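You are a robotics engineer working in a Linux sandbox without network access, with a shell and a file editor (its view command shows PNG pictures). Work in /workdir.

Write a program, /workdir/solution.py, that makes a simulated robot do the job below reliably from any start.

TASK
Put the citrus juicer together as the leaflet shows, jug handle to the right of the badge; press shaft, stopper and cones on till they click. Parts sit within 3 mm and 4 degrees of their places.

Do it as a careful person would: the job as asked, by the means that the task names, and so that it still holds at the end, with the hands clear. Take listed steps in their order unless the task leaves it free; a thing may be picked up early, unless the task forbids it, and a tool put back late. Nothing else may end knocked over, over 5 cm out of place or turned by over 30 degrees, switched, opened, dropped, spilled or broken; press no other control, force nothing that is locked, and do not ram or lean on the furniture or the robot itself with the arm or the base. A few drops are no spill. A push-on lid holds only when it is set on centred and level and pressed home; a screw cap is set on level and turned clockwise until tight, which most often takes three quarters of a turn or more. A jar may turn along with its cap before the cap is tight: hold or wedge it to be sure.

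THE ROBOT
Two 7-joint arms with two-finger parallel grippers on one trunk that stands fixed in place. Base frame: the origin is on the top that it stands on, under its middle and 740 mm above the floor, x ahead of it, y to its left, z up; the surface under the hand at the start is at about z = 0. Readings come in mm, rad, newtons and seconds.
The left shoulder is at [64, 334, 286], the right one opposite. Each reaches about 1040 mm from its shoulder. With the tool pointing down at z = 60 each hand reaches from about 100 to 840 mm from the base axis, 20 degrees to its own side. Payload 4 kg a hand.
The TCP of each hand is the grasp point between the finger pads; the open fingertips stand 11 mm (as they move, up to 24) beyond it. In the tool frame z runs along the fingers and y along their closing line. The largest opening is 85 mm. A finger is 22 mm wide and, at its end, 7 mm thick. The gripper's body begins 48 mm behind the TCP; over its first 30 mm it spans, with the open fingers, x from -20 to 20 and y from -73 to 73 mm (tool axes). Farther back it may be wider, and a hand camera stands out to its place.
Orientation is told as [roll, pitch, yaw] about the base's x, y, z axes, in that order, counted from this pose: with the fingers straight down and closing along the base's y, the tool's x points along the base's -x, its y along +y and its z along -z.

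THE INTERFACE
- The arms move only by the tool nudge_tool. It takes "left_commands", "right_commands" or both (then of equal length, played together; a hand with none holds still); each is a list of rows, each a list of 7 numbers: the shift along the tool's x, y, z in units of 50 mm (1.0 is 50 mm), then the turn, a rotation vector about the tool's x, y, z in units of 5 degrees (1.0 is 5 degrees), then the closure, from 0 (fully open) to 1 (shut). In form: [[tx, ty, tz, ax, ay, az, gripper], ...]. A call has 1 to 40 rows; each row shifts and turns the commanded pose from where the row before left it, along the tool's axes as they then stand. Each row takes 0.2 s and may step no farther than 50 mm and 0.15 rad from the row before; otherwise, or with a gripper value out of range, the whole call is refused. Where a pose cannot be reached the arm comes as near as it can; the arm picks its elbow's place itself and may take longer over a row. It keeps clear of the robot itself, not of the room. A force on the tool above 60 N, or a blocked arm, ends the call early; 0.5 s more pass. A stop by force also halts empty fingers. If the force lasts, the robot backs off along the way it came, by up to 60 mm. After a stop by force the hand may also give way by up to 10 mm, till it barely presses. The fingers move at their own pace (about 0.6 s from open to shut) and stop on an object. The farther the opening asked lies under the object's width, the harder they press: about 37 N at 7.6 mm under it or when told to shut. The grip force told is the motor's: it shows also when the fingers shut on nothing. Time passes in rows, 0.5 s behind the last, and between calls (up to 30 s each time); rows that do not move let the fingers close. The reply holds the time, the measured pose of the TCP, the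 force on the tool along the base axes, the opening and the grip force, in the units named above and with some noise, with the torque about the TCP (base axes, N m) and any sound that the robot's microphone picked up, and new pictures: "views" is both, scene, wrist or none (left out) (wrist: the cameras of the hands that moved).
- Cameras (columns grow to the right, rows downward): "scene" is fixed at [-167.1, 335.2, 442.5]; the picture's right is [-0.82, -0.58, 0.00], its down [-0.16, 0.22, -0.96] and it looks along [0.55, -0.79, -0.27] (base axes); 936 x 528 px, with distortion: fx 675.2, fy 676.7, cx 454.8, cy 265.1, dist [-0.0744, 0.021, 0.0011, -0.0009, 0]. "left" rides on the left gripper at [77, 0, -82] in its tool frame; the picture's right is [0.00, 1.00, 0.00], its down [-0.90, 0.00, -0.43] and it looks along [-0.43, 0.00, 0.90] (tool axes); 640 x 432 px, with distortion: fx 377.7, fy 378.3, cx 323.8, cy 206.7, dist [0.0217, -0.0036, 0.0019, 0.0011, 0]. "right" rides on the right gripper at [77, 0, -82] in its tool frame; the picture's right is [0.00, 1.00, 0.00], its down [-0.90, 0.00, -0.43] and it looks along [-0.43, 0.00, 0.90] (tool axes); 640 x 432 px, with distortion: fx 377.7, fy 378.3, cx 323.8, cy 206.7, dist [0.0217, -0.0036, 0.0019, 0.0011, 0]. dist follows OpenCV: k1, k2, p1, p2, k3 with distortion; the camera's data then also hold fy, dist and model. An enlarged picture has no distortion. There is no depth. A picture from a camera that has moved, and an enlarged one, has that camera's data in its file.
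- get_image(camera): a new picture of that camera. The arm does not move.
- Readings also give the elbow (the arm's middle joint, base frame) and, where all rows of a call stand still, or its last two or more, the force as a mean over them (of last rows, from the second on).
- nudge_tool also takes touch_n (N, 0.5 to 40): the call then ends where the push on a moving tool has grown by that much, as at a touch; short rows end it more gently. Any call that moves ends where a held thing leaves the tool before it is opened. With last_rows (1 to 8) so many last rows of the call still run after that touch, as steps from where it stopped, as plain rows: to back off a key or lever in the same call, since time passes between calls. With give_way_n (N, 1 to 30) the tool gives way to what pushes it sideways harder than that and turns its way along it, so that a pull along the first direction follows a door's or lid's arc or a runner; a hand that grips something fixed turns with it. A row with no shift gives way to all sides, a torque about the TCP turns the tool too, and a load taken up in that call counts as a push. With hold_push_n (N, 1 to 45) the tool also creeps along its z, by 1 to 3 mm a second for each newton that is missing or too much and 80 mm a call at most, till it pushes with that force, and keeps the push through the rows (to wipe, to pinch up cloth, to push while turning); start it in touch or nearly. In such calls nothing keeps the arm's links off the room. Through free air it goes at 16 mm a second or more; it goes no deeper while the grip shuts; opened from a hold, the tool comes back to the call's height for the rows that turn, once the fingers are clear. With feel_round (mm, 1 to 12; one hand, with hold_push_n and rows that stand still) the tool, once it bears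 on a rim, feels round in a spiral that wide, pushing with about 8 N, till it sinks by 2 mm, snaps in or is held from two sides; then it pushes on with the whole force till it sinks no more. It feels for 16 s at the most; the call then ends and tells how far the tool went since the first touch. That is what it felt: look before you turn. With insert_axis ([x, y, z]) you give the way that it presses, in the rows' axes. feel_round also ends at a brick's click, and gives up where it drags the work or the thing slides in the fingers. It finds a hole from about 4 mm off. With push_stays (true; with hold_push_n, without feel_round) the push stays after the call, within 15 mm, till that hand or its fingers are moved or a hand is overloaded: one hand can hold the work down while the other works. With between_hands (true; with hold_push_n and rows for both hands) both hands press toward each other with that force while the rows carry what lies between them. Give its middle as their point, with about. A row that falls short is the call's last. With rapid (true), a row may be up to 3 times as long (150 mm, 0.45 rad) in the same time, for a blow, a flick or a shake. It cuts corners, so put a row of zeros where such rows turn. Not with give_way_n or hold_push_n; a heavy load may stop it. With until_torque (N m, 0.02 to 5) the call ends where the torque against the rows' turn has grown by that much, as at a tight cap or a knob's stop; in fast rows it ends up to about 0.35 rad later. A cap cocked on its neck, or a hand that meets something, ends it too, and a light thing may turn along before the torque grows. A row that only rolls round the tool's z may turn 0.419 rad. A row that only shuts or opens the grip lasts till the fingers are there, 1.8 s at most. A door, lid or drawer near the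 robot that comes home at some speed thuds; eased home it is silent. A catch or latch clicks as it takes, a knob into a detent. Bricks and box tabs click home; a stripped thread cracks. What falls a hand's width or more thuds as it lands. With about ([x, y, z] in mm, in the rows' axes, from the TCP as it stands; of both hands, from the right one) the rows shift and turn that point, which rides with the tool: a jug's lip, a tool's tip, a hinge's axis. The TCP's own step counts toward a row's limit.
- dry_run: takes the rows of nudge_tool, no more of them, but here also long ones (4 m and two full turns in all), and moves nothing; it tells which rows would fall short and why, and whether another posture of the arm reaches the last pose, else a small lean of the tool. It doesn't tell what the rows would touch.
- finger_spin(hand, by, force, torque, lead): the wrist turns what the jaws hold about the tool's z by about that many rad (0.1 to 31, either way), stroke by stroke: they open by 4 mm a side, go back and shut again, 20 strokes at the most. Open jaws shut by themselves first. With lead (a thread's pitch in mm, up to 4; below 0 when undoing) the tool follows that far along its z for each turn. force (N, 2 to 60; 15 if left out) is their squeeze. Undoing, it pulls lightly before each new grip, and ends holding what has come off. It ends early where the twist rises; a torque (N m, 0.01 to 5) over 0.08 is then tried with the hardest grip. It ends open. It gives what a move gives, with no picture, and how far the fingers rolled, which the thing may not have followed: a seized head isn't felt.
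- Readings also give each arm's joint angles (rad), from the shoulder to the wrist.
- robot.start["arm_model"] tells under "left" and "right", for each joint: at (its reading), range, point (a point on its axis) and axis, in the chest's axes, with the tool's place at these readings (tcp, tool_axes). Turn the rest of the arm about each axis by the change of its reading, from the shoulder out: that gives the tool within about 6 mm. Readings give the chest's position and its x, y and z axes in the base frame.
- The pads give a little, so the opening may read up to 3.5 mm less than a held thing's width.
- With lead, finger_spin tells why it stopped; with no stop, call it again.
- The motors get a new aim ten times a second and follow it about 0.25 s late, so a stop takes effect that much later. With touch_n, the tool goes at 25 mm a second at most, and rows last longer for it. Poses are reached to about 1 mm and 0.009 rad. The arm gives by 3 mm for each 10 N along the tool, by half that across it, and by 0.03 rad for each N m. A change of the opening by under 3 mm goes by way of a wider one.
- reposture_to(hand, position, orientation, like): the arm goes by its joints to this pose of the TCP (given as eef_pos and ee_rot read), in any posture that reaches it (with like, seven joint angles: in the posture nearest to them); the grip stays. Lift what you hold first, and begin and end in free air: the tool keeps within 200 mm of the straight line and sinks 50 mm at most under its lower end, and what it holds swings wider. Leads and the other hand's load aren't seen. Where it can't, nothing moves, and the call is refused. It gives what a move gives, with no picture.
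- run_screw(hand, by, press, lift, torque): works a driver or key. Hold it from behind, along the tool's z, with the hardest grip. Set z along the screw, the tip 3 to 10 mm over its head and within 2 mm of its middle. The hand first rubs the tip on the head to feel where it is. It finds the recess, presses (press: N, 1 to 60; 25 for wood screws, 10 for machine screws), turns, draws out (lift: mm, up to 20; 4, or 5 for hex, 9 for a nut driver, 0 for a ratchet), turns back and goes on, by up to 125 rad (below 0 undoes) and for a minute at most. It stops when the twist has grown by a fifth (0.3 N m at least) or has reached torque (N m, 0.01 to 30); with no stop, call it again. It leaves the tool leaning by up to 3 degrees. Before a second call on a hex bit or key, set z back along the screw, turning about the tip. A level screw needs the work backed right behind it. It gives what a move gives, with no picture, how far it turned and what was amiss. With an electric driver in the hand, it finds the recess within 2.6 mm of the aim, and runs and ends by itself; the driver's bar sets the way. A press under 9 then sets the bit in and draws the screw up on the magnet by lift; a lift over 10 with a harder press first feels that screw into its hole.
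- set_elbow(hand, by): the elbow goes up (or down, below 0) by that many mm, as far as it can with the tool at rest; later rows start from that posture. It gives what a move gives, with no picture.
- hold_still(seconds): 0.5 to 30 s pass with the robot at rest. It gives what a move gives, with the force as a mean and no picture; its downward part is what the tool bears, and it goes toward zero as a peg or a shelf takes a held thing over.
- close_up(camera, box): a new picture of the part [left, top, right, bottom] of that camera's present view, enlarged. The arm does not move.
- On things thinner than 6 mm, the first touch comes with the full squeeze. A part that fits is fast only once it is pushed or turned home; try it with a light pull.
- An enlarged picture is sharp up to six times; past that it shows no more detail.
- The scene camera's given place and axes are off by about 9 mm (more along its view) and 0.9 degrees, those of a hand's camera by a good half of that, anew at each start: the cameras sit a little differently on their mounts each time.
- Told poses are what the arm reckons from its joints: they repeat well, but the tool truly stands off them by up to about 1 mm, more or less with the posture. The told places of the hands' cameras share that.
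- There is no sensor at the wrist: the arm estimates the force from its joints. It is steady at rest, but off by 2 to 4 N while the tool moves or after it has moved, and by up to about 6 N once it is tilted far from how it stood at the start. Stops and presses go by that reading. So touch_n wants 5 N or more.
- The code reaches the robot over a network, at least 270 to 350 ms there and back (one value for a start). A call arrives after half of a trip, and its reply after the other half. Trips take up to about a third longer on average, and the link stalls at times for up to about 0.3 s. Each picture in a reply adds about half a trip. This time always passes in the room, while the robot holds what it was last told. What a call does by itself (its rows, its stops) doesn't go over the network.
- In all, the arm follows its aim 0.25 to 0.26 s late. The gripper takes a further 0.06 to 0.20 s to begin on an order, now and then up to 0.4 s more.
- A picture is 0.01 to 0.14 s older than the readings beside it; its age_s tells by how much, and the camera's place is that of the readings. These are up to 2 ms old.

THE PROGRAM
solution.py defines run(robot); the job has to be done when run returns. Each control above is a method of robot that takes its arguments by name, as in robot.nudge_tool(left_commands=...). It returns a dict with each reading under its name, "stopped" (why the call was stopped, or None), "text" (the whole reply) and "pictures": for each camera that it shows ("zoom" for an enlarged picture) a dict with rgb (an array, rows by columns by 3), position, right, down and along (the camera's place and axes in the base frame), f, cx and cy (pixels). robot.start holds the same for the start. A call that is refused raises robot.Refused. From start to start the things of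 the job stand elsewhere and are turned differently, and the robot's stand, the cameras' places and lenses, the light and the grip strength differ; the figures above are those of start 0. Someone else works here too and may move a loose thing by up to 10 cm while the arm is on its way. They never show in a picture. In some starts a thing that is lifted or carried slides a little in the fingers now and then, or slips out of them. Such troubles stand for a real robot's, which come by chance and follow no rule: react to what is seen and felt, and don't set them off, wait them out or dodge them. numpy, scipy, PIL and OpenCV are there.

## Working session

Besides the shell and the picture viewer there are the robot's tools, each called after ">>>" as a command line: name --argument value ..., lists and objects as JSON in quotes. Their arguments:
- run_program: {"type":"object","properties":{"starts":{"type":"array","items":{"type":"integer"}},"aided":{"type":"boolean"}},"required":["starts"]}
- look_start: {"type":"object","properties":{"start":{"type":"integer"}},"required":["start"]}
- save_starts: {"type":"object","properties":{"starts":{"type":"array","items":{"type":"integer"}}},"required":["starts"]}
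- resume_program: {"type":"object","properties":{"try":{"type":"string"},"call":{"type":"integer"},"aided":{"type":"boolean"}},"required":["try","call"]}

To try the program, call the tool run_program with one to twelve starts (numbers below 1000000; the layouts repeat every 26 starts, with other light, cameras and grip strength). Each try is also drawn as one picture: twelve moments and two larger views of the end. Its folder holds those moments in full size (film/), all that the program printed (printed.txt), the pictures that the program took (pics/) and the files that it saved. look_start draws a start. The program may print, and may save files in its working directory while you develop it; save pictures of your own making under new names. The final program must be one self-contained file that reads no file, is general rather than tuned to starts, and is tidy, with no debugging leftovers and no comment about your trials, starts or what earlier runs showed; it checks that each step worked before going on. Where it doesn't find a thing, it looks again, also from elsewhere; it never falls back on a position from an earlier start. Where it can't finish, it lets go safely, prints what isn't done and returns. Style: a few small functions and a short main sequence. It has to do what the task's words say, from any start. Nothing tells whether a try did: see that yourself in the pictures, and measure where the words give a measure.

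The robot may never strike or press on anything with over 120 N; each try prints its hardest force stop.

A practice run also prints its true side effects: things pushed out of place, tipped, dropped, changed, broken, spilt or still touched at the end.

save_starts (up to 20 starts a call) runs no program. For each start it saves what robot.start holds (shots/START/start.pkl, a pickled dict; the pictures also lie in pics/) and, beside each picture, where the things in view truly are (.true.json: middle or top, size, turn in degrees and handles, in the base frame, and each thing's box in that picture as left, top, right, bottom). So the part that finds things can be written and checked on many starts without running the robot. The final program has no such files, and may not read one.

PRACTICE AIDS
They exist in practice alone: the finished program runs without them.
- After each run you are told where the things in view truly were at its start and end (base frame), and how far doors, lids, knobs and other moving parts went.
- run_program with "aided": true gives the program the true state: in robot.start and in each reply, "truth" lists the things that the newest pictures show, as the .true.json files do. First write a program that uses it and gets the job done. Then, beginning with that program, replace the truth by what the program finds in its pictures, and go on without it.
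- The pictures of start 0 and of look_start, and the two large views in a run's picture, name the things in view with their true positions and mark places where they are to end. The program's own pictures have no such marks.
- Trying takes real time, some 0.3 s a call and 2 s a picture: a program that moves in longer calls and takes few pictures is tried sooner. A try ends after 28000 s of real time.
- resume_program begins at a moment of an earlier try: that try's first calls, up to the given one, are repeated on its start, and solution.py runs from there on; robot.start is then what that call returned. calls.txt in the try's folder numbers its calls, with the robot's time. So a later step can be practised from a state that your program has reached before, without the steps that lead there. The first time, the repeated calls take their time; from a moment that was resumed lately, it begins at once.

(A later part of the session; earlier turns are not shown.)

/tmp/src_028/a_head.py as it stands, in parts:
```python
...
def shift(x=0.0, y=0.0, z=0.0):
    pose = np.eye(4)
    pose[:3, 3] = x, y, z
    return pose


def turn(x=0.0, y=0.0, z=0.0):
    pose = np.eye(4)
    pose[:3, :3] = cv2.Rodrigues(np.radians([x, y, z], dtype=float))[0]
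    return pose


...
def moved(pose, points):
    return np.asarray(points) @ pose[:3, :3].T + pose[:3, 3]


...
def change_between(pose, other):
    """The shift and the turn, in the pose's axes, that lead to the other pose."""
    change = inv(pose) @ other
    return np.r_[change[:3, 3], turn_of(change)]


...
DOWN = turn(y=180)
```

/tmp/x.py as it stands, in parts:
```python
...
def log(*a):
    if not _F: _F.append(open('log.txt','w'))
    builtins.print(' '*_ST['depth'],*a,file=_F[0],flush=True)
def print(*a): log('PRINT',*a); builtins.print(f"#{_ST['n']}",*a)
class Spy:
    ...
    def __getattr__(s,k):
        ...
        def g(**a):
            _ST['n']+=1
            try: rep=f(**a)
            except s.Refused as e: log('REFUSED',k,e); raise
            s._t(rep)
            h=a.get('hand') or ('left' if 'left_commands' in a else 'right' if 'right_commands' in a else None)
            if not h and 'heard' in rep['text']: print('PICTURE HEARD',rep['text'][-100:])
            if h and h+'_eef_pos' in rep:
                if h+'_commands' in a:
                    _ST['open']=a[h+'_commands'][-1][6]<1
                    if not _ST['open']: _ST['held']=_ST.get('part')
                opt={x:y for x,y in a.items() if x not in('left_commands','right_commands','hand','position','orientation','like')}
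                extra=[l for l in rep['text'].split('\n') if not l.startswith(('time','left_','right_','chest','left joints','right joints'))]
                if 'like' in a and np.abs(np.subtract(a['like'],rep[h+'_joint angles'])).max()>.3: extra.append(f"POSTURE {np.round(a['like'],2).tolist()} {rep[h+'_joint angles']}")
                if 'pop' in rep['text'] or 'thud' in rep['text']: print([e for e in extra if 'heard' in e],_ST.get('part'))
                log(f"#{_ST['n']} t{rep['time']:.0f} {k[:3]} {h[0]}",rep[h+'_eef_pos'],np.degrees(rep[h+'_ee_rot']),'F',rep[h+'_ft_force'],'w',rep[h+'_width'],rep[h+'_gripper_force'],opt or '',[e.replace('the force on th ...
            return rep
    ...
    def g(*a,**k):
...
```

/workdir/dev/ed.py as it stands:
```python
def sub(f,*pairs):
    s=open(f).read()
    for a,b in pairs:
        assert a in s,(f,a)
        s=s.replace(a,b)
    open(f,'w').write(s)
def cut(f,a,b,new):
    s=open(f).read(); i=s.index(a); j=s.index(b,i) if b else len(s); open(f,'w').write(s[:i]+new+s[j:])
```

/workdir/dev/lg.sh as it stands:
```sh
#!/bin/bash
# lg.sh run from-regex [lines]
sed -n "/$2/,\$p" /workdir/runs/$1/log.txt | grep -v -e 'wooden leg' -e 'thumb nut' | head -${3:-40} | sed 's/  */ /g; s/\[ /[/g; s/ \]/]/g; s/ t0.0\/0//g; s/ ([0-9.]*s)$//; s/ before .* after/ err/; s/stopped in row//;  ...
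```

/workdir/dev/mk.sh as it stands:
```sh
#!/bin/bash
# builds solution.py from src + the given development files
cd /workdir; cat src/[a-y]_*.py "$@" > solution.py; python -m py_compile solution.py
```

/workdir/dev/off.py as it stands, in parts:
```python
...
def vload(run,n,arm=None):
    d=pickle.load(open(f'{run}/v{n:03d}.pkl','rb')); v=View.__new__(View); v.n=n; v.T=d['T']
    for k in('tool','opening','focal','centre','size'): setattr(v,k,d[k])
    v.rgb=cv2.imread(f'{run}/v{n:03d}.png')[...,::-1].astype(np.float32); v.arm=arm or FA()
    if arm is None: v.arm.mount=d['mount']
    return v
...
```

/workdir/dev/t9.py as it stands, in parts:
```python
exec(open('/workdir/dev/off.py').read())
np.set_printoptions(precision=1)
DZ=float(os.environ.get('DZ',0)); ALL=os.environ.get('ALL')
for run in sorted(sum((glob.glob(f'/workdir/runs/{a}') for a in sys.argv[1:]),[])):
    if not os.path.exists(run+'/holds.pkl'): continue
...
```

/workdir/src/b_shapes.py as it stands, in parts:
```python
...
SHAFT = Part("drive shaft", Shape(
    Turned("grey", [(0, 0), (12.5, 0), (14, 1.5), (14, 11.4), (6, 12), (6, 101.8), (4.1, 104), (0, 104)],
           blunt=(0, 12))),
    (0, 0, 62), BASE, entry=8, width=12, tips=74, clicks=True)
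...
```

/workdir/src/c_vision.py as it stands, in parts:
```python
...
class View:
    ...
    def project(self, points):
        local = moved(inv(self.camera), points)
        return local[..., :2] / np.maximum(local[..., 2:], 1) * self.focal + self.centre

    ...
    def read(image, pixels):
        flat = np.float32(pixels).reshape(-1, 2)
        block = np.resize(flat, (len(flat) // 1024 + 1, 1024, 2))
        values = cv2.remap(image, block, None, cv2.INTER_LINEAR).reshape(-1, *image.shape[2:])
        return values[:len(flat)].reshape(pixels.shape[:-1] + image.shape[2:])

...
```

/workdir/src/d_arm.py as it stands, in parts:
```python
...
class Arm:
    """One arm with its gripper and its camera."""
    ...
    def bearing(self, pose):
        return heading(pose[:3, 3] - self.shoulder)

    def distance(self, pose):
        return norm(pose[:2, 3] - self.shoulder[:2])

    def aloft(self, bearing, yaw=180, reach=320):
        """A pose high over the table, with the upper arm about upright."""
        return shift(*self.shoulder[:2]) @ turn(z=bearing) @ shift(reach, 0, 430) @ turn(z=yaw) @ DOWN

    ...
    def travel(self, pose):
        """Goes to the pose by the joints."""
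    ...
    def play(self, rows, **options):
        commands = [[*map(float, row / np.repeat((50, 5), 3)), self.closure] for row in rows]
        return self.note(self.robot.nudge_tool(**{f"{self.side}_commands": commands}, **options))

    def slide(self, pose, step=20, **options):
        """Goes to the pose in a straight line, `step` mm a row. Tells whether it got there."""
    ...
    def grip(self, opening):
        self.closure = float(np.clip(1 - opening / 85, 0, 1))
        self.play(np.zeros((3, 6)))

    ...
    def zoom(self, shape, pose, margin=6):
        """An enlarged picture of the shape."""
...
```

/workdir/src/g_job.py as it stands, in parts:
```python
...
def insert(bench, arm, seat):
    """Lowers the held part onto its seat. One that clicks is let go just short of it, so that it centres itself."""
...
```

```bash
cd /workdir && cat > dev/e5.py <<'EOF'
def _run(robot):
    arm=Arm(robot,'left'); arm.closure=1.0
    arm.play([np.array([0,0,-25,0,0,0])])
    print('lift',arm.pops); arm.aim=arm.pose
    rng=np.random.default_rng(0); H=20
    for depth in (0,1,2,3,4,5):
        out=[]
        for i in range(8):
            if arm.pops: break
            on=shift(*(np.array([211.,129.2])+rng.normal(0,.4,2)),210.9-depth)@turn(z=84+rng.uniform(-40,40))@DOWN
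            arm.travel(shift(z=H)@on)
            arm.play([np.array([0,0,H,0,0,0])])
            p,f,a=(arm.pose-on)[:3,3],arm.force[2],arm.pops
            arm.play([np.array([0,0,-H,0,0,0])])
            out.append(f'{f:.0f}'+('P' if a else 'L' if arm.pops else ''))
        print(depth,*out)
EOF
cat dev/dbg.py dev/e5.py >/tmp/x.py; dev/mk.sh /tmp/x.py
```

```text
(no output)
```

>>> resume_program --try "029_start3" --call 283 --aided true

```text
start 3: the program ran to its end; ended at 672 s after 6 calls; force stops 0; side effects: none; picture: runs/031_start3/film.png
truly, at the start (base frame, mm): juicer base middle [212.0, 129.0, 35.0], turned -156.0 degrees; juice jug middle [133.0, -121.0, 35.0], turned 91.0 degrees; fine juice sieve middle [216.0, 422.0, 14.0], turned 79.0 degrees; pulp strainer middle [394.0, 302.0, 17.0], turned -89.0 degrees; pulp wiper middle [375.0, 150.0, 8.0], turned 58.0 degrees; dust cover middle [337.0, -71.0, 37.0], turned -56.0 degrees; drive shaft middle [341.0, 409.0, 52.0], turned 33.0 degrees; spout stopper middle [288.0, 307.0, 11.0], turned -158.0 degrees; small reamer cone middle [542.0, 373.0, 20.0], turned 149.0 degrees; large reamer cone middle [464.0, -233.0, 27.0], turned 18.0 degrees; press spindle middle [275.0, 585.0, 31.0], turned -90.0 degrees; juicer leaflet middle [579.0, 90.0, 133.0], turned -90.0 degrees; three-armed plate middle [377.0, 735.0, 9.0], turned -90.0 degrees; spindle holder middle [275.0, 585.0, 15.0], turned -90.0 degrees; wooden leg middle [250.0, 670.0, 30.0], turned -90.0 degrees; pasta press leaflet middle [579.0, 920.0, 133.0], turned -90.0 degrees
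truly, at the end (base frame, mm): juicer base middle [212.0, 129.0, 35.0], turned -156.0 degrees; juice jug middle [206.0, 127.0, 97.0], turned -155.0 degrees; fine juice sieve middle [212.0, 130.0, 133.0], turned -123.0 degrees; pulp strainer middle [211.0, 130.0, 144.0], turned 130.0 degrees; pulp wiper middle [212.0, 130.0, 138.0], turned -156.0 degrees; dust cover middle [337.0, -71.0, 37.0], turned -56.0 degrees; drive shaft middle [212.0, 129.0, 114.0], turned -94.0 degrees; spout stopper middle [282.0, 163.0, 127.0], turned 33.0 degrees; small reamer cone middle [212.0, 129.0, 167.0], turned -8.0 degrees; large reamer cone middle [464.0, -233.0, 27.0], turned 18.0 degrees; juicer leaflet middle [579.0, 90.0, 133.0], turned -90.0 degrees
#1 lift 0
#3 ['heard: pop'] None
#4 0 0P
#4 1
#4 2
#4 3
#4 4
#4 5
#4 BAD ['stopper 2.7 0 0', 'cone 465.6 0 0']
```

```bash
cd /workdir; dev/lg.sh 031_start3 '#1 ' 8
```

```text
 #1 t667 nud l [210.2, 130.0, 234.3] [-0.1 0. 84.4] F [-0.3, -0.2, 0.1] w 0.0 32.0 
 PRINT lift 0
 #2 t670 rep l [211.1, 129.7, 230.9] [-0.1 -0.2 47.5] F [0.8, -0.4, 0.5] w 0.0 32.3 
 PRINT ['heard: pop'] None
 #3 t670 nud l [211.2, 129.2, 211.1] [-0.1 -0.2 47.6] F [0.4, 0.7, 0.5] w 0.0 31.9 ['heard: pop']
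 #4 t671 nud l [210.5, 130.0, 231.6] [-0.2 -0.2 47.6] F [1.0, 0.0, 0.1] w 0.0 32.1 
 PRINT 0 0P
 PRINT 1
```

```bash
cd /workdir && cat dev/e3.py; for r in 025 026; do grep -e '^#' runs/${r}_start0/log.txt | sed 's/  */ /g; s/\[ /[/g; s/t[0-9]* nud//; s/\] \[[^F]*F/] F/' | cut -c1-150 | head -40; done; grep -h -B2 'heard: pop' runs/0[12]*/log.txt | grep '#' | sed 's/  */ /g; s/\[ /[/g; s/t[0-9]* nud//; s/\] \[[^F]*F/] F/' | cut -c1-150
```

```text
def _run(robot):
    a=Arm(robot,'right'); _ST['part']='drive shaft'
    def T(): a.look(); log('   T',tr('drive shaft'),tr('juicer base'))
    G=shift(309.3,-163.8,175)@turn(z=-60)@DOWN
    a.grip(30); a.travel(shift(z=40)@G); a.aim=shift(z=40)@G; a.slide(G); a.grip(20)
    for d in (4,5,6,7,8,9,10): a.slide(G@shift(0,d),rest=1); a.aim=G@shift(0,d); T()
    a.slide(G); T(); a.grip(0)
    a.slide(shift(z=-5)@G,step=1,rest=0,touch_n=7); T(); a.aim=G
    for d in (1,2,3,5,8): a.slide(shift(z=d)@G,rest=1); a.aim=shift(z=d)@G
    T(); a.slide(shift(z=-5)@G,step=1,rest=0,touch_n=7); a.grip(40); a.slide(shift(z=50)@G)
 #104  r [298.5, -101.1, 169.0] F [1.4, -0.8, 0.3] w 21.2 39.3 
 #105  r [298.4, -101.6, 154.7] F [-0.8, -3.5, -1.1] w 21.2 39.6 {'touch_n': 8} ['heard: pop', 'stopped in row 8 (right hand): TOUCH']
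 #5  r [312.6, -162.1, 174.9] F [0.0, 0.8, 0.0] w 20.3 0.1 
 #7  r [313.9, -161.6, 174.8] F [0.5, 0.0, 0.1] w 20.3 0.0 ['heard: pop']
 #24  r [309.3, -164.2, 174.2] F [1.3, 0.6, -3.1] w 11.7 37.3 
 #25  r [309.3, -164.2, 175.8] F [0.7, 0.6, 0.0] w 11.7 37.3 ['heard: pop']
 #80  r [272.8, -173.6, 215.4] F [1.5, -1.6, 1.7] w 20.8 39.8 {'touch_n': 7} 
 #81  r [273.3, -173.2, 182.3] F [-1.1, -1.0, -1.1] w 20.8 39.7 {'touch_n': 7} 
 #82  r [273.5, -172.9, 149.2] F [0.0, -0.1, -0.7] w 20.8 39.6 {'touch_n': 7} ['heard: pop']
 #88  r [273.3, -172.9, 217.7] F [-0.4, -1.7, 0.3] w 20.8 40.0 {'touch_n': 7} 
 #89  r [273.1, -173.2, 185.6] F [1.0, -0.3, 0.3] w 20.8 40.2 {'touch_n': 7} ['heard: pop']
 #119  r [304.2, -103.5, 157.0] F [-1.6, -1.1, 1.3] w 21.2 40.1 {'touch_n': 7} ['heard: pop', 'stopped in row 25 (right hand): TOUCH']
 #9  r [314.7, -660.1, 210.7] F [1.3, 1.6, 4.2] w 0.0 29.0 
 #10  r [314.9, -660.4, 210.4] F [1.3, 0.6, 3.7] w 0.0 29.1 ['heard: pop']
 #194  r [392.9, -187.1, 216.9] F [0.5, -1.1, 0.3] w 3.5 29.2 {'touch_n': 7} 
 #195  r [393.2, -187.0, 207.1] F [-0.7, -0.2, -0.3] w 3.5 29.2 {'touch_n': 7} 
 #196  r [393.7, -186.4, 177.2] F [-0.5, 1.1, 5.3] w 4.0 28.9 {'touch_n': 7} ['heard: pop']
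 #263  r [337.3, -178.1, 197.4] F [-0.8, 0.1, 0.9] w 25.9 32.6 {'touch_n': 7} ['stops so far: 1, the hardest at 61 N']
 #264  r [337.4, -178.0, 191.0] F [0.7, -1.0, 1.3] w 25.9 33.1 {'touch_n': 7} ['stops so far: 1, the hardest at 61 N']
 #265  r [337.8, -177.1, 163.2] F [-1.7, -0.4, 1.5] w 25.9 33.3 {'touch_n': 7} ['heard: pop', 'stops so far: 1, the hardest at 61 N', 'stopped in row 
 #378  r [211.0, -245.6, 211.5] F [0.4, -0.3, 3.3] w 0.0 18.9 
 #379  r [211.2, -245.5, 210.5] F [0.4, 0.0, 3.9] w 0.0 14.7 ['heard: snap']
 #380  r [210.6, -246.0, 225.2] F [-0.4, -0.1, -0.6] w 0.0 18.9 ['heard: pop']
 #283  l [211.1, 128.9, 210.7] F [0.2, -1.0, 5.8] w 0.0 29.6 ['heard: snap']
 #284  l [210.2, 129.5, 225.9] F [-0.4, -0.3, 1.3] w 0.0 32.2 ['heard: pop']
```

```bash
cd /workdir && for r in 025 026; do sed -n '/^def _run/,$p' runs/${r}_start0/solution.py; grep -e '#' runs/${r}_start0/log.txt | sed 's/  */ /g; s/\[ /[/g; s/t[0-9]* nud//; s/\] \[[^F]*F/] F/' | cut -c1-120 | head -34; done; cat runs/028_start0/printed.txt | cut -c1-200
```

```text
def _run(robot):
    a=Arm(robot,'right')
    p=a.pose.copy(); p[:3,3]=(315,-660.4,147+26.7)
    a.grip(54); a.slide(p,step=3); a.grip(0)
    for i in range(6):
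        a.slide(shift(z=1)@a.aim,step=.3); a.look()
        print(a.pose[:3,3],a.force,a.snaps,a.pops,tr('small reamer cone'),tr('drive shaft'))
 #1  r [314.6, -660.1, 224.7] F [2.4, 2.2, -1.9] w 54.2 0.0 
 #2  r [314.8, -661.1, 173.5] F [0.9, 0.9, -1.7] w 54.2 0.2 
 #3  r [315.0, -661.2, 173.9] F [1.1, 0.7, -0.1] w 40.9 36.4 
 #4  r [315.0, -661.3, 175.4] F [3.2, 0.5, 1.2] w 40.9 37.2 
 #6  r [314.8, -661.2, 175.4] F [2.5, -0.3, 1.5] w 40.9 36.1 
 #8  r [314.8, -661.0, 176.1] F [1.9, 0.6, -1.4] w 40.9 36.4 
 #10  r [314.8, -661.2, 177.5] F [3.6, 0.8, -2.4] w 40.9 35.8 
 #12  r [314.8, -661.3, 178.4] F [2.8, 1.4, -3.0] w 40.9 36.8 
 #14  r [314.6, -661.1, 179.6] F [0.0, 0.1, -3.7] w 40.9 36.5 
def _run(robot):
    a=Arm(robot,'right'); a.closure=1.0
    p0=a.pose.copy(); R=turn(z=-a.bearing(p0))
    a.play([np.array([0,0,1.,0,0,0])]*12)
    for i in range(18):
        a.play([np.array([0,0,.5,0,0,0])]+[np.zeros(6)]*2)
        d=moved(R,a.pose[:3,3]-p0[:3,3])
        print(round(p0[2,3]-12.5-i*.5,1),d[:2],a.pose[2,3],moved(R,a.force),a.snaps,a.pops)
 #1  r [314.5, -660.1, 213.0] F [1.5, 0.4, -1.5] w 0.0 28.5 
 #2  r [314.5, -660.2, 212.4] F [1.2, -1.2, 0.8] w 0.0 29.1 
 #3  r [314.5, -660.2, 212.4] F [1.3, -0.3, 1.1] w 0.0 29.1 
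 #4  r [314.6, -660.3, 211.9] F [2.7, 0.4, 1.3] w 0.0 28.3 
 #5  r [314.5, -660.3, 211.9] F [2.6, 0.6, 0.8] w 0.0 28.9 
 #6  r [314.6, -660.3, 211.4] F [2.8, 1.2, 1.7] w 0.0 29.3 
 #7  r [314.6, -660.1, 210.8] F [1.4, 0.6, 0.7] w 0.0 28.9 ['heard: snap']
 #8  r [314.7, -660.1, 210.7] F [1.2, 1.8, 3.4] w 0.0 29.0 
 #9  r [314.7, -660.1, 210.7] F [1.3, 1.6, 4.2] w 0.0 29.0 
 #10  r [314.9, -660.4, 210.4] F [1.3, 0.6, 3.7] w 0.0 29.1 ['heard: pop']
 #11  r [314.9, -660.4, 210.4] F [1.4, 0.4, 3.7] w 0.0 29.4 
 #12  r [315.2, -661.2, 210.3] F [2.2, 1.4, 7.5] w 0.0 27.2 
 #13  r [315.1, -661.0, 210.3] F [1.9, 0.8, 7.8] w 0.0 26.7 
 #14  r [315.1, -661.0, 210.3] F [1.4, 1.1, 8.1] w 0.0 27.0 
 #15  r [315.1, -661.0, 210.2] F [1.9, 0.8, 9.0] w 0.0 26.9 
 #16  r [315.1, -661.0, 210.2] F [2.0, 0.2, 8.6] w 0.0 27.6 
 #17  r [315.2, -661.2, 210.1] F [1.8, 1.3, 10.4] w 0.0 26.9 
 #18  r [315.2, -661.2, 210.1] F [1.5, 1.9, 9.9] w 0.0 27.2 
 #19  r [315.5, -661.5, 210.1] F [0.1, 1.8, 10.7] w 0.0 27.3 
#5 1.5 [1.4 0.8 0.6] 0 0 ([314.0, -661.0, 167.0], 1) ([315.0, -660.0, 114.0], 1) ([315.0, -666.0, 97.0], 0)
#7 3 [-2.8 -1.2  1.1] 0 0 ([313.0, -661.0, 167.0], 2) ([314.0, -660.0, 114.0], 2) ([315.0, -666.0, 97.0], 0)
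#9 4.5 [-2.9 -0.9  3.4] 0 0 ([312.0, -662.0, 167.0], 3) ([314.0, -661.0, 114.0], 3) ([314.0, -666.0, 97.0], 0)
#11 6 [-7.9 -1.4  5.1] 0 0 ([313.0, -662.0, 167.0], 2) ([315.0, -661.0, 114.0], 2) ([314.0, -666.0, 97.0], 0)
#13 back [-0.6  0.9 -0.6] 0 0 ([319.0, -658.0, 167.0], 2) ([317.0, -659.0, 114.0], 2) ([316.0, -666.0, 97.0], 0)
#15 5 [ 3.7  1.3 -3.5] 0 0 ([317.0, -659.0, 170.0], 2) ([315.0, -660.0, 117.0], 2) ([316.0, -666.0, 98.0], 1)
#17 12 [ 1.9  0.9 -3.3] 0 0 ([315.0, -660.0, 177.0], 3) ([313.0, -661.0, 124.0], 3) ([314.0, -667.0, 105.0], 3)
#17 BAD ['shaft 10.2 0 3', 'jug 8.2 1 3']
```

```bash
cd /workdir && cat > dev/e5.py <<'EOF'
def _run(robot):
    arm=Arm(robot,'left'); C=shift(211.2,129.0,190.2); b=arm.bearing(C)
    def click():
        arm.grip(0); on=C@turn(z=b+90)@DOWN; arm.travel(shift(z=15)@on); s=arm.snaps
        for rise in np.arange(3,-6,-.4):
            arm.slide(shift(z=rise)@on,step=1)
            if arm.snaps>s: break
        arm.slide(shift(z=25)@on,step=30)
    for opening in (0,3):
      for yaw in (90,180):
        for sign in (1,-1):
            while arm.pops>arm.snaps: click()
            on=C@turn(z=b+yaw)@DOWN; arm.travel(shift(z=15)@on); arm.grip(opening); p=arm.pops
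            for rise in np.arange(2,-1.3,-.4): arm.slide(shift(z=rise)@on,step=1)
            p0=arm.pose; out=[]
            for d in np.arange(.3,4.1,.3):
                if arm.pops>p: break
                arm.slide(shift(*moved(turn(z=b),(sign*d,0,-1.2)))@on,step=1)
                out.append(f"{moved(turn(z=-b),(arm.pose-p0)[:3,3])[0]:.1f}")
            print(opening,'y' if yaw==90 else 'x',sign,'POP' if arm.pops>p else 'ok',f'Fz {arm.force[2]}',*out)
            arm.slide(shift(z=25)@on,step=30)
        while arm.pops>arm.snaps: click()
        on=C@turn(z=b+yaw)@DOWN; arm.travel(shift(z=15)@on); arm.grip(opening); p=arm.pops
        for rise in np.r_[2:-6:-.4,-6:2:.4]:
            arm.slide(shift(z=rise)@on,step=1)
            if arm.pops>p: break
        print('   deep press','POP' if arm.pops>p else 'ok',round(rise,1),arm.force[2])
        arm.slide(shift(z=25)@on,step=30)
EOF
cat dev/dbg.py dev/e5.py | sed "s/if 'pop' in rep\['text'\] or/if/" >/tmp/x.py; dev/mk.sh /tmp/x.py
```

```text
(no output)
```

>>> resume_program --try "029_start3" --call 76 --aided true

```text
start 3: the program ran to its end; ended at 556 s after 322 calls; force stops 0; side effects: none; picture: runs/032_start3/film.png
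truly, at the start (base frame, mm): juicer base middle [212.0, 129.0, 35.0], turned -156.0 degrees; juice jug middle [133.0, -121.0, 35.0], turned 91.0 degrees; fine juice sieve middle [216.0, 422.0, 14.0], turned 79.0 degrees; pulp strainer middle [394.0, 302.0, 17.0], turned -89.0 degrees; pulp wiper middle [375.0, 150.0, 8.0], turned 58.0 degrees; dust cover middle [337.0, -71.0, 37.0], turned -56.0 degrees; drive shaft middle [341.0, 409.0, 52.0], turned 33.0 degrees; spout stopper middle [288.0, 307.0, 11.0], turned -158.0 degrees; small reamer cone middle [542.0, 373.0, 20.0], turned 149.0 degrees; large reamer cone middle [464.0, -233.0, 27.0], turned 18.0 degrees; press spindle middle [275.0, 585.0, 31.0], turned -90.0 degrees; juicer leaflet middle [579.0, 90.0, 133.0], turned -90.0 degrees; three-armed plate middle [377.0, 735.0, 9.0], turned -90.0 degrees; spindle holder middle [275.0, 585.0, 15.0], turned -90.0 degrees; wooden leg middle [250.0, 670.0, 30.0], turned -90.0 degrees; pasta press leaflet middle [579.0, 920.0, 133.0], turned -90.0 degrees
truly, at the end (base frame, mm): juicer base middle [212.0, 129.0, 35.0], turned -156.0 degrees; juice jug middle [133.0, -121.0, 35.0], turned 91.0 degrees; fine juice sieve middle [216.0, 422.0, 14.0], turned 79.0 degrees; pulp strainer middle [394.0, 302.0, 17.0], turned -89.0 degrees; pulp wiper middle [375.0, 150.0, 8.0], turned 58.0 degrees; dust cover middle [337.0, -71.0, 37.0], turned -56.0 degrees; drive shaft middle [212.0, 129.0, 114.0], turned -94.0 degrees; spout stopper middle [288.0, 307.0, 11.0], turned -158.0 degrees; small reamer cone middle [542.0, 373.0, 20.0], turned 149.0 degrees; large reamer cone middle [464.0, -233.0, 27.0], turned 18.0 degrees; juicer leaflet middle [579.0, 90.0, 133.0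], turned -90.0 degrees
#24 0 y 1 ok Fz 4.5 0.0 0.0 0.2 0.4 0.4 0.5 0.6 0.8 1.7 1.7 2.2 2.3 2.6
#52 0 y -1 POP Fz 3.1 0.0 -1.1
#95    deep press ok 1.6 0.2
#120 0 x 1 ok Fz 5.3 0.1 0.1 0.3 0.2 0.2 0.2 0.3 1.0 1.2 1.2 1.8 1.8 3.2
#134 0 x -1 POP Fz 3.5 0.0 -0.9
#190    deep press ok 1.6 -0.2
#202 3 y 1 POP Fz 3.9
#214 3 y -1 POP Fz 3.6
#226    deep press POP -1.2 3.3
#251 3 x 1 ok Fz 0.7 -0.1 -0.1 1.1 1.1 1.1 1.0 1.1 2.2 2.2 2.2 3.1 3.1 3.1
#276 3 x -1 ok Fz 0.4 -0.9 -0.8 -0.8 -0.8 -1.9 -2.0 -2.2 -1.9 -2.8 -2.7 -2.7 -3.9 -3.9
#319    deep press ok 1.6 -0.5
#320 BAD ['jug 265.8 -113 0', 'stopper 187.1 0 0']
```

```bash
cd /workdir && cat > dev/e5.py <<'EOF'
def _run(robot):
    arm=Arm(robot,'left'); C=shift(211.2,129.0,190.2); b=arm.bearing(C)
    def click():
        arm.grip(0); on=C@turn(z=b+90)@DOWN; arm.travel(shift(z=15)@on); s=arm.snaps
        for rise in np.arange(3,-6,-.4):
            arm.slide(shift(z=rise)@on,step=1)
            if arm.snaps>s: break
        arm.slide(shift(z=25)@on,step=30)
    def shot(tag):
        v=arm.zoom(SHAFT.shape,shift(211.2,129,62),10)
        log('SHOT',tag,v.n,moved(turn(z=-b),(arm.pose-C)[:3,3]),moved(turn(z=-b),arm.force),arm.pops,(arm.joints*1000).round().astype(int).tolist())
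    for sign in (1,-1,-1):
        while arm.pops>arm.snaps: click()
        on=C@turn(z=b+90)@DOWN; arm.travel(shift(z=15)@on); arm.grip(0); p=arm.pops
        for rise in np.arange(2,-1.3,-.4):
            arm.slide(shift(z=rise)@on,step=1)
            if rise>1.9 or rise<-1: shot('z')
        for d in np.arange(.4,4.1,.4):
            if arm.pops>p: break
            arm.slide(shift(*moved(turn(z=b),(sign*d,0,-1.2)))@on,step=1); shot(f'{sign*d:.1f}')
        arm.slide(shift(z=25)@on,step=30)
EOF
cat dev/dbg.py dev/e5.py | sed "s/if 'pop' in rep\['text'\] or/if/" >/tmp/x.py; dev/mk.sh /tmp/x.py
```

```text
(no output)
```

>>> resume_program --try "029_start3" --call 76 --aided true

```text
start 3: the program ran to its end; ended at 255 s after 92 calls; force stops 0; side effects: none; picture: runs/033_start3/film.png
truly, at the start (base frame, mm): juicer base middle [212.0, 129.0, 35.0], turned -156.0 degrees; juice jug middle [133.0, -121.0, 35.0], turned 91.0 degrees; fine juice sieve middle [216.0, 422.0, 14.0], turned 79.0 degrees; pulp strainer middle [394.0, 302.0, 17.0], turned -89.0 degrees; pulp wiper middle [375.0, 150.0, 8.0], turned 58.0 degrees; dust cover middle [337.0, -71.0, 37.0], turned -56.0 degrees; drive shaft middle [341.0, 409.0, 52.0], turned 33.0 degrees; spout stopper middle [288.0, 307.0, 11.0], turned -158.0 degrees; small reamer cone middle [542.0, 373.0, 20.0], turned 149.0 degrees; large reamer cone middle [464.0, -233.0, 27.0], turned 18.0 degrees; press spindle middle [275.0, 585.0, 31.0], turned -90.0 degrees; juicer leaflet middle [579.0, 90.0, 133.0], turned -90.0 degrees; three-armed plate middle [377.0, 735.0, 9.0], turned -90.0 degrees; spindle holder middle [275.0, 585.0, 15.0], turned -90.0 degrees; wooden leg middle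 [250.0, 670.0, 30.0], turned -90.0 degrees; pasta press leaflet middle [579.0, 920.0, 133.0], turned -90.0 degrees
truly, at the end (base frame, mm): juicer base middle [212.0, 129.0, 35.0], turned -156.0 degrees; juice jug middle [133.0, -121.0, 35.0], turned 91.0 degrees; fine juice sieve middle [216.0, 422.0, 14.0], turned 79.0 degrees; pulp strainer middle [394.0, 302.0, 17.0], turned -89.0 degrees; pulp wiper middle [375.0, 150.0, 8.0], turned 58.0 degrees; dust cover middle [337.0, -71.0, 37.0], turned -56.0 degrees; drive shaft middle [212.0, 129.0, 114.0], turned -94.0 degrees; spout stopper middle [288.0, 307.0, 11.0], turned -158.0 degrees; small reamer cone middle [542.0, 373.0, 20.0], turned 149.0 degrees; large reamer cone middle [464.0, -233.0, 27.0], turned 18.0 degrees; juicer leaflet middle [579.0, 90.0, 133.0], turned -90.0 degrees
#90 BAD ['jug 265.8 -113 0', 'stopper 187.1 0 0']
```

```bash
cd /workdir && cat > dev/t13.py <<'EOF'
exec(open('/workdir/dev/off.py').read())
import re
run='/workdir/runs/'+sys.argv[1]
def centre(v,p,half):
    # sideways (tool y) offset of the midpoint between two edges at +-half around point p
    y=v.tool[:3,1]; out=[]
    for s in(-1,1):
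        t=np.arange(-3.5,3.5,.05); P=p+y*(s*half+t)[:,None]
        prof=np.mean([v.read(v.rgb,v.project(P+(0,0,dz))).sum(1) for dz in np.arange(-2,2,.3)],0); g=np.abs(np.convolve(np.gradient(prof),np.ones(5),'same'))
        w=np.maximum(g-.6*g.max(),0); out.append((t*w).sum()/w.sum())
    return np.mean(out)
for l in open(run+'/log.txt'):
    if 'SHOT' not in l: continue
    n=int(l.split()[2]); v=vload(run,n); sg=np.sign(v.tool[:2,1]@(0.6,-0.8))
    print(re.sub(' +',' ',l.strip()[5:]),'| shaft z150 %.2f z100 %.2f finger %.2f'%(sg*centre(v,np.array([211.2,129,150]),6),sg*centre(v,np.array([211.2,129,100]),6),sg*centre(v,moved(v.tool,(11,0,19)),4.5)))
EOF
python dev/t13.py 033_start3
```

```text
z 4 [-0.4 0.2 2.1] [ 0.1 -0.1 1.4] 0 [-880, 30, -37, 2251, -3, 860, 1581] | shaft z150 0.20 z100 0.95 finger 0.35
z 13 [ 0.3 -0.1 -0.1] [-0.9 0.1 3. ] 0 [-880, 35, -37, 2255, -3, 850, 1581] | shaft z150 0.90 z100 1.02 finger 0.35
0.4 15 [ 0.3 -0.1 -0.1] [-0.9 0. 3.1] 0 [-880, 35, -37, 2255, -3, 850, 1581] | shaft z150 0.90 z100 1.03 finger 0.35
0.8 17 [ 0.3 -0.1 -0.1] [-0.9 0.1 3.4] 0 [-880, 35, -37, 2255, -3, 850, 1581] | shaft z150 0.90 z100 1.03 finger 0.35
1.2 19 [ 0.6 -0.2 -0.1] [-1.6 0.5 3.2] 0 [-880, 37, -37, 2251, -3, 852, 1580] | shaft z150 1.13 z100 1.03 finger 0.36
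1.6 21 [ 0.7 -0.2 -0.1] [-1.2 0.7 3.2] 0 [-880, 37, -37, 2251, -3, 852, 1580] | shaft z150 1.27 z100 1.07 finger 0.37
2.0 23 [ 0.9 -0. -0.1] [-2. -1.1 2.5] 0 [-878, 38, -37, 2250, -5, 853, 1583] | shaft z150 1.32 z100 0.98 finger 0.36
2.4 25 [ 0.9 0.3 -0.1] [-1.7 -0.8 2.8] 0 [-878, 38, -37, 2250, -5, 853, 1583] | shaft z150 1.37 z100 0.93 finger 0.33
2.8 27 [ 2.1 -0.2 0. ] [-2.1 1.4 2.8] 0 [-880, 40, -38, 2246, -3, 853, 1578] | shaft z150 2.50 z100 0.77 finger -0.25
3.2 29 [ 2.2 -0.3 0. ] [-1.7 1.6 3.2] 0 [-880, 40, -38, 2248, -3, 853, 1578] | shaft z150 1.87 z100 0.79 finger -0.27
3.6 31 [ 2.7 -0. 0. ] [-1.6 -0.5 3.1] 0 [-880, 42, -37, 2246, -3, 853, 1581] | shaft z150 -0.02 z100 0.81 finger -0.51
4.0 33 [ 2.9 -0. -0.1] [-1.5 0. 3. ] 0 [-880, 42, -37, 2246, -5, 853, 1581] | shaft z150 -0.10 z100 0.87 finger -0.56
z 38 [-0.6 -0.1 2.3] [-1. 0. 0.5] 0 [-873, 28, -44, 2250, -3, 860, 1581] | shaft z150 0.03 z100 0.86 finger 0.35
z 47 [ 0. 0. -0.2] [-1.4 1.2 3.8] 0 [-871, 35, -45, 2255, -3, 850, 1581] | shaft z150 0.60 z100 0.96 finger 0.36
-0.4 49 [ 0. 0. -0.2] [-1.4 1. 3.9] 0 [-871, 35, -45, 2255, -3, 850, 1581] | shaft z150 0.59 z100 0.96 finger 0.36
-0.8 51 [-0.3 0.1 -0.2] [1.1 0.3 3.6] 0 [-871, 31, -45, 2257, -5, 848, 1583] | shaft z150 0.31 z100 1.38 finger 0.36
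-1.2 53 [-0.7 0.1 0.2] [-0.1 0.7 4.2] 0 [-871, 31, -45, 2257, -3, 850, 1581] | shaft z150 -0.04 z100 0.97 finger 0.35
-1.6 55 [-0.7 0.2 0.2] [ 0.8 -0.1 3.9] 0 [-871, 31, -45, 2258, -5, 848, 1583] | shaft z150 -0.04 z100 1.03 finger 0.37
-2.0 57 [-0.9 0.2 0.2] [ 0.3 -0.6 3.9] 0 [-871, 30, -45, 2258, -5, 848, 1583] | shaft z150 -0.10 z100 1.04 finger 0.45
-2.4 59 [-1. 0.1 0.2] [ 1.1 -0.2 4.2] 0 [-871, 30, -45, 2258, -5, 846, 1585] | shaft z150 -0.20 z100 0.99 finger 0.47
-2.8 61 [-3. -0.1 -0.2] [-0.9 1. 4.5] 0 [-871, 26, -45, 2262, -3, 848, 1581] | shaft z150 -0.85 z100 1.09 finger 0.22
-3.2 63 [-3.1 -0.2 -0.1] [-0.7 1.2 3.6] 0 [-871, 28, -45, 2262, -3, 850, 1581] | shaft z150 -1.03 z100 0.98 finger 0.37
-3.6 65 [-3.4 0. -0.1] [0.4 0.6 3.6] 0 [-871, 24, -45, 2264, -5, 848, 1583] | shaft z150 0.62 z100 0.95 finger -0.91
-4.0 67 [-3.4 0.2 -0.1] [0.1 0.8 2.7] 0 [-869, 24, -45, 2264, -3, 846, 1583] | shaft z150 0.66 z100 0.94 finger 0.31
z 72 [0. 0. 1.7] [-0.8 -0.1 0.4] 0 [-866, 35, -54, 2246, 0, 864, 1576] | shaft z150 0.39 z100 0.88 finger 0.36
z 81 [ 0.1 -0.1 -0.2] [-0.7 0.7 2.6] 0 [-866, 38, -54, 2250, 0, 855, 1574] | shaft z150 0.52 z100 0.79 finger 0.36
-0.4 83 [ 0.1 -0.1 -0.2] [-0.8 0.7 2.4] 0 [-866, 38, -54, 2250, 0, 855, 1574] | shaft z150 0.51 z100 0.80 finger 0.36
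-0.8 85 [-0.2 0.1 -0.2] [0.9 0.4 2.6] 0 [-864, 37, -54, 2253, 0, 853, 1576] | shaft z150 0.34 z100 0.72 finger 0.35
-1.2 87 [-0.2 0.1 -0.2] [1.4 0.4 2.5] 0 [-864, 35, -54, 2253, 0, 852, 1578] | shaft z150 0.33 z100 0.72 finger 0.35
-1.6 89 [-1.7 0.5 -0.2] [-0. -0.9 3.3] 1 [-864, 33, -54, 2257, 0, 852, 1580] | shaft z150 -1.16 z100 0.08 finger 0.43
```

```bash
cd /workdir && cat > dev/e5.py <<'EOF'
def _run(robot):
    arms=[Arm(robot,'left'),Arm(robot,'right')]; rng=np.random.default_rng(1)
    arm=arms[0]; arm.closure=1.0; arm.play([np.array([0,0,-25,0,0,0])]); arm.aim=arm.pose
    for arm in arms:
        if arm.side=='right':
            arms[0].travel(arms[0].aloft(-50)); arms[0].travel(arms[0].aloft(60)); arm.travel(arm.aloft(20,100)); arm.travel(shift(211,129,400)@turn(z=160)@DOWN); arm.grip(0)
        for mode in ('arc','line'):
          for i in range(6):
            C=shift(*(np.array([211.,129.2])+rng.normal(0,.4,2)),210.8); b=arm.bearing(C)
            on=C@turn(z=b+90+rng.uniform(0,10))@DOWN; arm.travel(shift(z=15)@on); p=arm.pops
            pivot=shift(*arm.shoulder)@turn(z=b); P=[]
            for d in np.arange(-3,2.1,.4):
                arm.slide(pivot@turn(y=np.degrees(d/arm.distance(on)))@inv(pivot)@on if mode=='arc' else shift(z=-d)@on,step=1)
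                if d>-1.5: P.append(moved(turn(z=-b),(arm.pose-on)[:3,3]))
            P=np.array(P); f=arm.force[2]; q=arm.pops
            arm.slide(shift(z=25)@on,step=30)
            print(arm.side[0],mode,'jump',np.abs(np.diff(P,axis=0)).max(0),'range',np.ptp(P[:,:2],axis=0),'F',f,q-p,arm.pops-q)
EOF
cat dev/dbg.py dev/e5.py | sed "s/if 'pop' in rep\['text'\] or/if/" >/tmp/x.py; dev/mk.sh /tmp/x.py
```

```text
(no output)
```

>>> resume_program --try "029_start3" --call 283 --aided true

```text
start 3: the program ran to its end; ended at 1105 s after 368 calls; force stops 0; side effects: none; picture: runs/034_start3/film.png
truly, at the start (base frame, mm): juicer base middle [212.0, 129.0, 35.0], turned -156.0 degrees; juice jug middle [133.0, -121.0, 35.0], turned 91.0 degrees; fine juice sieve middle [216.0, 422.0, 14.0], turned 79.0 degrees; pulp strainer middle [394.0, 302.0, 17.0], turned -89.0 degrees; pulp wiper middle [375.0, 150.0, 8.0], turned 58.0 degrees; dust cover middle [337.0, -71.0, 37.0], turned -56.0 degrees; drive shaft middle [341.0, 409.0, 52.0], turned 33.0 degrees; spout stopper middle [288.0, 307.0, 11.0], turned -158.0 degrees; small reamer cone middle [542.0, 373.0, 20.0], turned 149.0 degrees; large reamer cone middle [464.0, -233.0, 27.0], turned 18.0 degrees; press spindle middle [275.0, 585.0, 31.0], turned -90.0 degrees; juicer leaflet middle [579.0, 90.0, 133.0], turned -90.0 degrees; three-armed plate middle [377.0, 735.0, 9.0], turned -90.0 degrees; spindle holder middle [275.0, 585.0, 15.0], turned -90.0 degrees; wooden leg middle [250.0, 670.0, 30.0], turned -90.0 degrees; pasta press leaflet middle [579.0, 920.0, 133.0], turned -90.0 degrees
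truly, at the end (base frame, mm): juicer base middle [212.0, 129.0, 35.0], turned -156.0 degrees; juice jug middle [206.0, 127.0, 97.0], turned -155.0 degrees; fine juice sieve middle [212.0, 130.0, 133.0], turned -123.0 degrees; pulp strainer middle [211.0, 130.0, 144.0], turned 130.0 degrees; pulp wiper middle [211.0, 129.0, 138.0], turned -155.0 degrees; dust cover middle [337.0, -71.0, 37.0], turned -56.0 degrees; drive shaft middle [211.0, 130.0, 114.0], turned -94.0 degrees; spout stopper middle [282.0, 163.0, 127.0], turned 33.0 degrees; small reamer cone middle [211.0, 130.0, 167.0], turned -7.0 degrees; large reamer cone middle [464.0, -233.0, 27.0], turned 18.0 degrees; press spindle middle [275.0, 585.0, 31.0], turned -90.0 degrees; juicer leaflet middle [579.0, 90.0, 133.0], turned -90.0 degrees; wooden leg middle [250.0, 670.0, 30.0], turned -90.0 degrees; spindle holder middle [275.0, 585.0, 15.0], turned -90.0 degrees
#16 l arc jump [0.7 0.3 0.9] range [1.5 0.5] F 3.6 1 0
#31 l arc jump [0.6 0.8 1.1] range [0.7 0.8] F 3.5 0 0
#46 l arc jump [0.8 0.5 0.8] range [1.2 0.7] F 4.1 0 0
#61 l arc jump [0.7 0.3 1. ] range [1.3 0.6] F 4.0 0 0
#76 l arc jump [0.9 0.6 1.1] range [1.1 0.6] F 3.3 0 0
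#91 l arc jump [0.7 0.3 0.8] range [1.1 0.5] F 2.9 0 0
#106 l line jump [0.5 0.3 1.1] range [0.6 0.3] F 2.0 0 0
#121 l line jump [0.2 0.2 1.3] range [0.4 0.2] F 5.0 0 0
#136 l line jump [0.2 0.2 0.8] range [0.5 0.2] F 3.1 0 0
#151 l line jump [0.3 0.  0.9] range [0.6 0.1] F 4.5 0 0
#166 l line jump [0.3 0.2 0.7] range [0.4 0.2] F 3.7 0 0
#181 l line jump [0.1 0.2 1.3] range [0.2 0.2] F 2.6 0 0
#201 r arc jump [0.6 0.4 1.1] range [0.8 0.7] F 4.7 0 0
#216 r arc jump [1.2 0.4 1.3] range [1.4 0.4] F 3.6 0 0
#231 r arc jump [0.5 0.4 1.1] range [0.8 0.5] F 1.9 0 0
#246 r arc jump [0.5 0.6 1.1] range [0.6 0.7] F 2.0 0 0
#261 r arc jump [0.5 0.3 1.2] range [0.5 0.3] F 3.4 0 0
#276 r arc jump [0.7 0.8 1. ] range [1.  0.9] F 1.7 0 0
#291 r line jump [0.3 0.2 1.2] range [0.3 0.2] F 2.4 0 0
#306 r line jump [0.1 0.3 1.2] range [0.1 0.4] F 1.8 0 0
#321 r line jump [0.1 0.1 1.3] range [0.2 0.2] F 1.3 0 0
#336 r line jump [0.2 0.3 1.4] range [0.3 0.3] F 1.7 0 0
#351 r line jump [0.1 0.1 1.2] range [0.4 0.1] F 2.8 0 0
#366 r line jump [0.2 0.3 1.3] range [0.2 0.3] F 3.1 0 0
#366 BAD ['stopper 2.7 0 0', 'cone 465.6 0 0']
```

```bash
cd /workdir && python - <<'EOF'
import sys; sys.path.insert(0,'dev')
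from ed import *
sub('dev/e5.py',("for mode in ('arc','line'):\n          for i in range(6):\n","for mode in (90,180):\n          for i in range(8):\n            if arm.pops: return\n"),("b+90+rng","b+mode+rng"),
("print(arm.side[0],mode,'jump',np.abs(np.diff(P,axis=0)).max(0),'range',np.ptp(P[:,:2],axis=0),'F',f,q-p,arm.pops-q)","print(arm.side[0],mode,np.ptp(P[:,:2],axis=0),f,q-p,arm.pops-q)"))
EOF
cat dev/dbg.py dev/e5.py | sed "s/if 'pop' in rep\['text'\] or/if/" >/tmp/x.py; dev/mk.sh /tmp/x.py
```

```text
(no output)
```

>>> resume_program --try "029_start3" --call 283 --aided true

```text
start 3: the program ran to its end; ended at 686 s after 18 calls; force stops 0; side effects: none; picture: runs/035_start3/film.png
truly, at the start (base frame, mm): juicer base middle [212.0, 129.0, 35.0], turned -156.0 degrees; juice jug middle [133.0, -121.0, 35.0], turned 91.0 degrees; fine juice sieve middle [216.0, 422.0, 14.0], turned 79.0 degrees; pulp strainer middle [394.0, 302.0, 17.0], turned -89.0 degrees; pulp wiper middle [375.0, 150.0, 8.0], turned 58.0 degrees; dust cover middle [337.0, -71.0, 37.0], turned -56.0 degrees; drive shaft middle [341.0, 409.0, 52.0], turned 33.0 degrees; spout stopper middle [288.0, 307.0, 11.0], turned -158.0 degrees; small reamer cone middle [542.0, 373.0, 20.0], turned 149.0 degrees; large reamer cone middle [464.0, -233.0, 27.0], turned 18.0 degrees; press spindle middle [275.0, 585.0, 31.0], turned -90.0 degrees; juicer leaflet middle [579.0, 90.0, 133.0], turned -90.0 degrees; three-armed plate middle [377.0, 735.0, 9.0], turned -90.0 degrees; spindle holder middle [275.0, 585.0, 15.0], turned -90.0 degrees; wooden leg middle [250.0, 670.0, 30.0], turned -90.0 degrees; pasta press leaflet middle [579.0, 920.0, 133.0],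 turned -90.0 degrees
truly, at the end (base frame, mm): juicer base middle [212.0, 129.0, 35.0], turned -156.0 degrees; juice jug middle [206.0, 127.0, 97.0], turned -155.0 degrees; fine juice sieve middle [212.0, 130.0, 133.0], turned -123.0 degrees; pulp strainer middle [211.0, 130.0, 144.0], turned 130.0 degrees; pulp wiper middle [212.0, 130.0, 138.0], turned -156.0 degrees; dust cover middle [337.0, -71.0, 37.0], turned -56.0 degrees; drive shaft middle [212.0, 129.0, 114.0], turned -94.0 degrees; spout stopper middle [282.0, 163.0, 127.0], turned 33.0 degrees; small reamer cone middle [212.0, 129.0, 167.0], turned -8.0 degrees; large reamer cone middle [464.0, -233.0, 27.0], turned 18.0 degrees; juicer leaflet middle [579.0, 90.0, 133.0], turned -90.0 degrees
#16 l 90 [0.3 0.2] 4.4 0 1
#16 BAD ['stopper 2.7 0 0', 'cone 465.6 0 0']
```

```bash
cd /workdir && python - <<'EOF'
import sys; sys.path.insert(0,'dev')
from ed import *
sub('dev/e5.py',("            arm.slide(shift(z=25)@on,step=30)\n","            up=pivot@turn(y=-min(8,np.degrees(42/arm.distance(on))))@inv(pivot)@arm.aim; arm.play([change_between(arm.aim,up)]); arm.aim=up\n"),
("print(arm.side[0],mode,np.ptp(P[:,:2],axis=0),f,q-p,arm.pops-q)","builtins.print(f'{arm.side[0]}{mode}:{f}'+'P'*(q-p)+'L'*(arm.pops-q),end=' ')"))
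EOF
cat dev/dbg.py dev/e5.py | sed "s/if 'pop' in rep\['text'\] or/if/" >/tmp/x.py; dev/mk.sh /tmp/x.py
```

```text
(no output)
```

>>> resume_program --try "029_start3" --call 283 --aided true

```text
start 3: the program ran to its end; ended at 704 s after 33 calls; force stops 0; side effects: none; picture: runs/036_start3/film.png
truly, at the start (base frame, mm): juicer base middle [212.0, 129.0, 35.0], turned -156.0 degrees; juice jug middle [133.0, -121.0, 35.0], turned 91.0 degrees; fine juice sieve middle [216.0, 422.0, 14.0], turned 79.0 degrees; pulp strainer middle [394.0, 302.0, 17.0], turned -89.0 degrees; pulp wiper middle [375.0, 150.0, 8.0], turned 58.0 degrees; dust cover middle [337.0, -71.0, 37.0], turned -56.0 degrees; drive shaft middle [341.0, 409.0, 52.0], turned 33.0 degrees; spout stopper middle [288.0, 307.0, 11.0], turned -158.0 degrees; small reamer cone middle [542.0, 373.0, 20.0], turned 149.0 degrees; large reamer cone middle [464.0, -233.0, 27.0], turned 18.0 degrees; press spindle middle [275.0, 585.0, 31.0], turned -90.0 degrees; juicer leaflet middle [579.0, 90.0, 133.0], turned -90.0 degrees; three-armed plate middle [377.0, 735.0, 9.0], turned -90.0 degrees; spindle holder middle [275.0, 585.0, 15.0], turned -90.0 degrees; wooden leg middle [250.0, 670.0, 30.0], turned -90.0 degrees; pasta press leaflet middle [579.0, 920.0, 133.0], turned -90.0 degrees
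truly, at the end (base frame, mm): juicer base middle [212.0, 129.0, 35.0], turned -156.0 degrees; juice jug middle [206.0, 127.0, 97.0], turned -155.0 degrees; fine juice sieve middle [212.0, 130.0, 133.0], turned -123.0 degrees; pulp strainer middle [211.0, 130.0, 144.0], turned 130.0 degrees; pulp wiper middle [212.0, 130.0, 138.0], turned -156.0 degrees; dust cover middle [337.0, -71.0, 37.0], turned -56.0 degrees; drive shaft middle [212.0, 129.0, 114.0], turned -94.0 degrees; spout stopper middle [282.0, 163.0, 127.0], turned 33.0 degrees; small reamer cone middle [212.0, 129.0, 167.0], turned -8.0 degrees; large reamer cone middle [464.0, -233.0, 27.0], turned 18.0 degrees; juicer leaflet middle [579.0, 90.0, 133.0], turned -90.0 degrees
l90:4.4 l90:4.2P #31 BAD ['stopper 2.7 0 0', 'cone 465.6 0 0']
```

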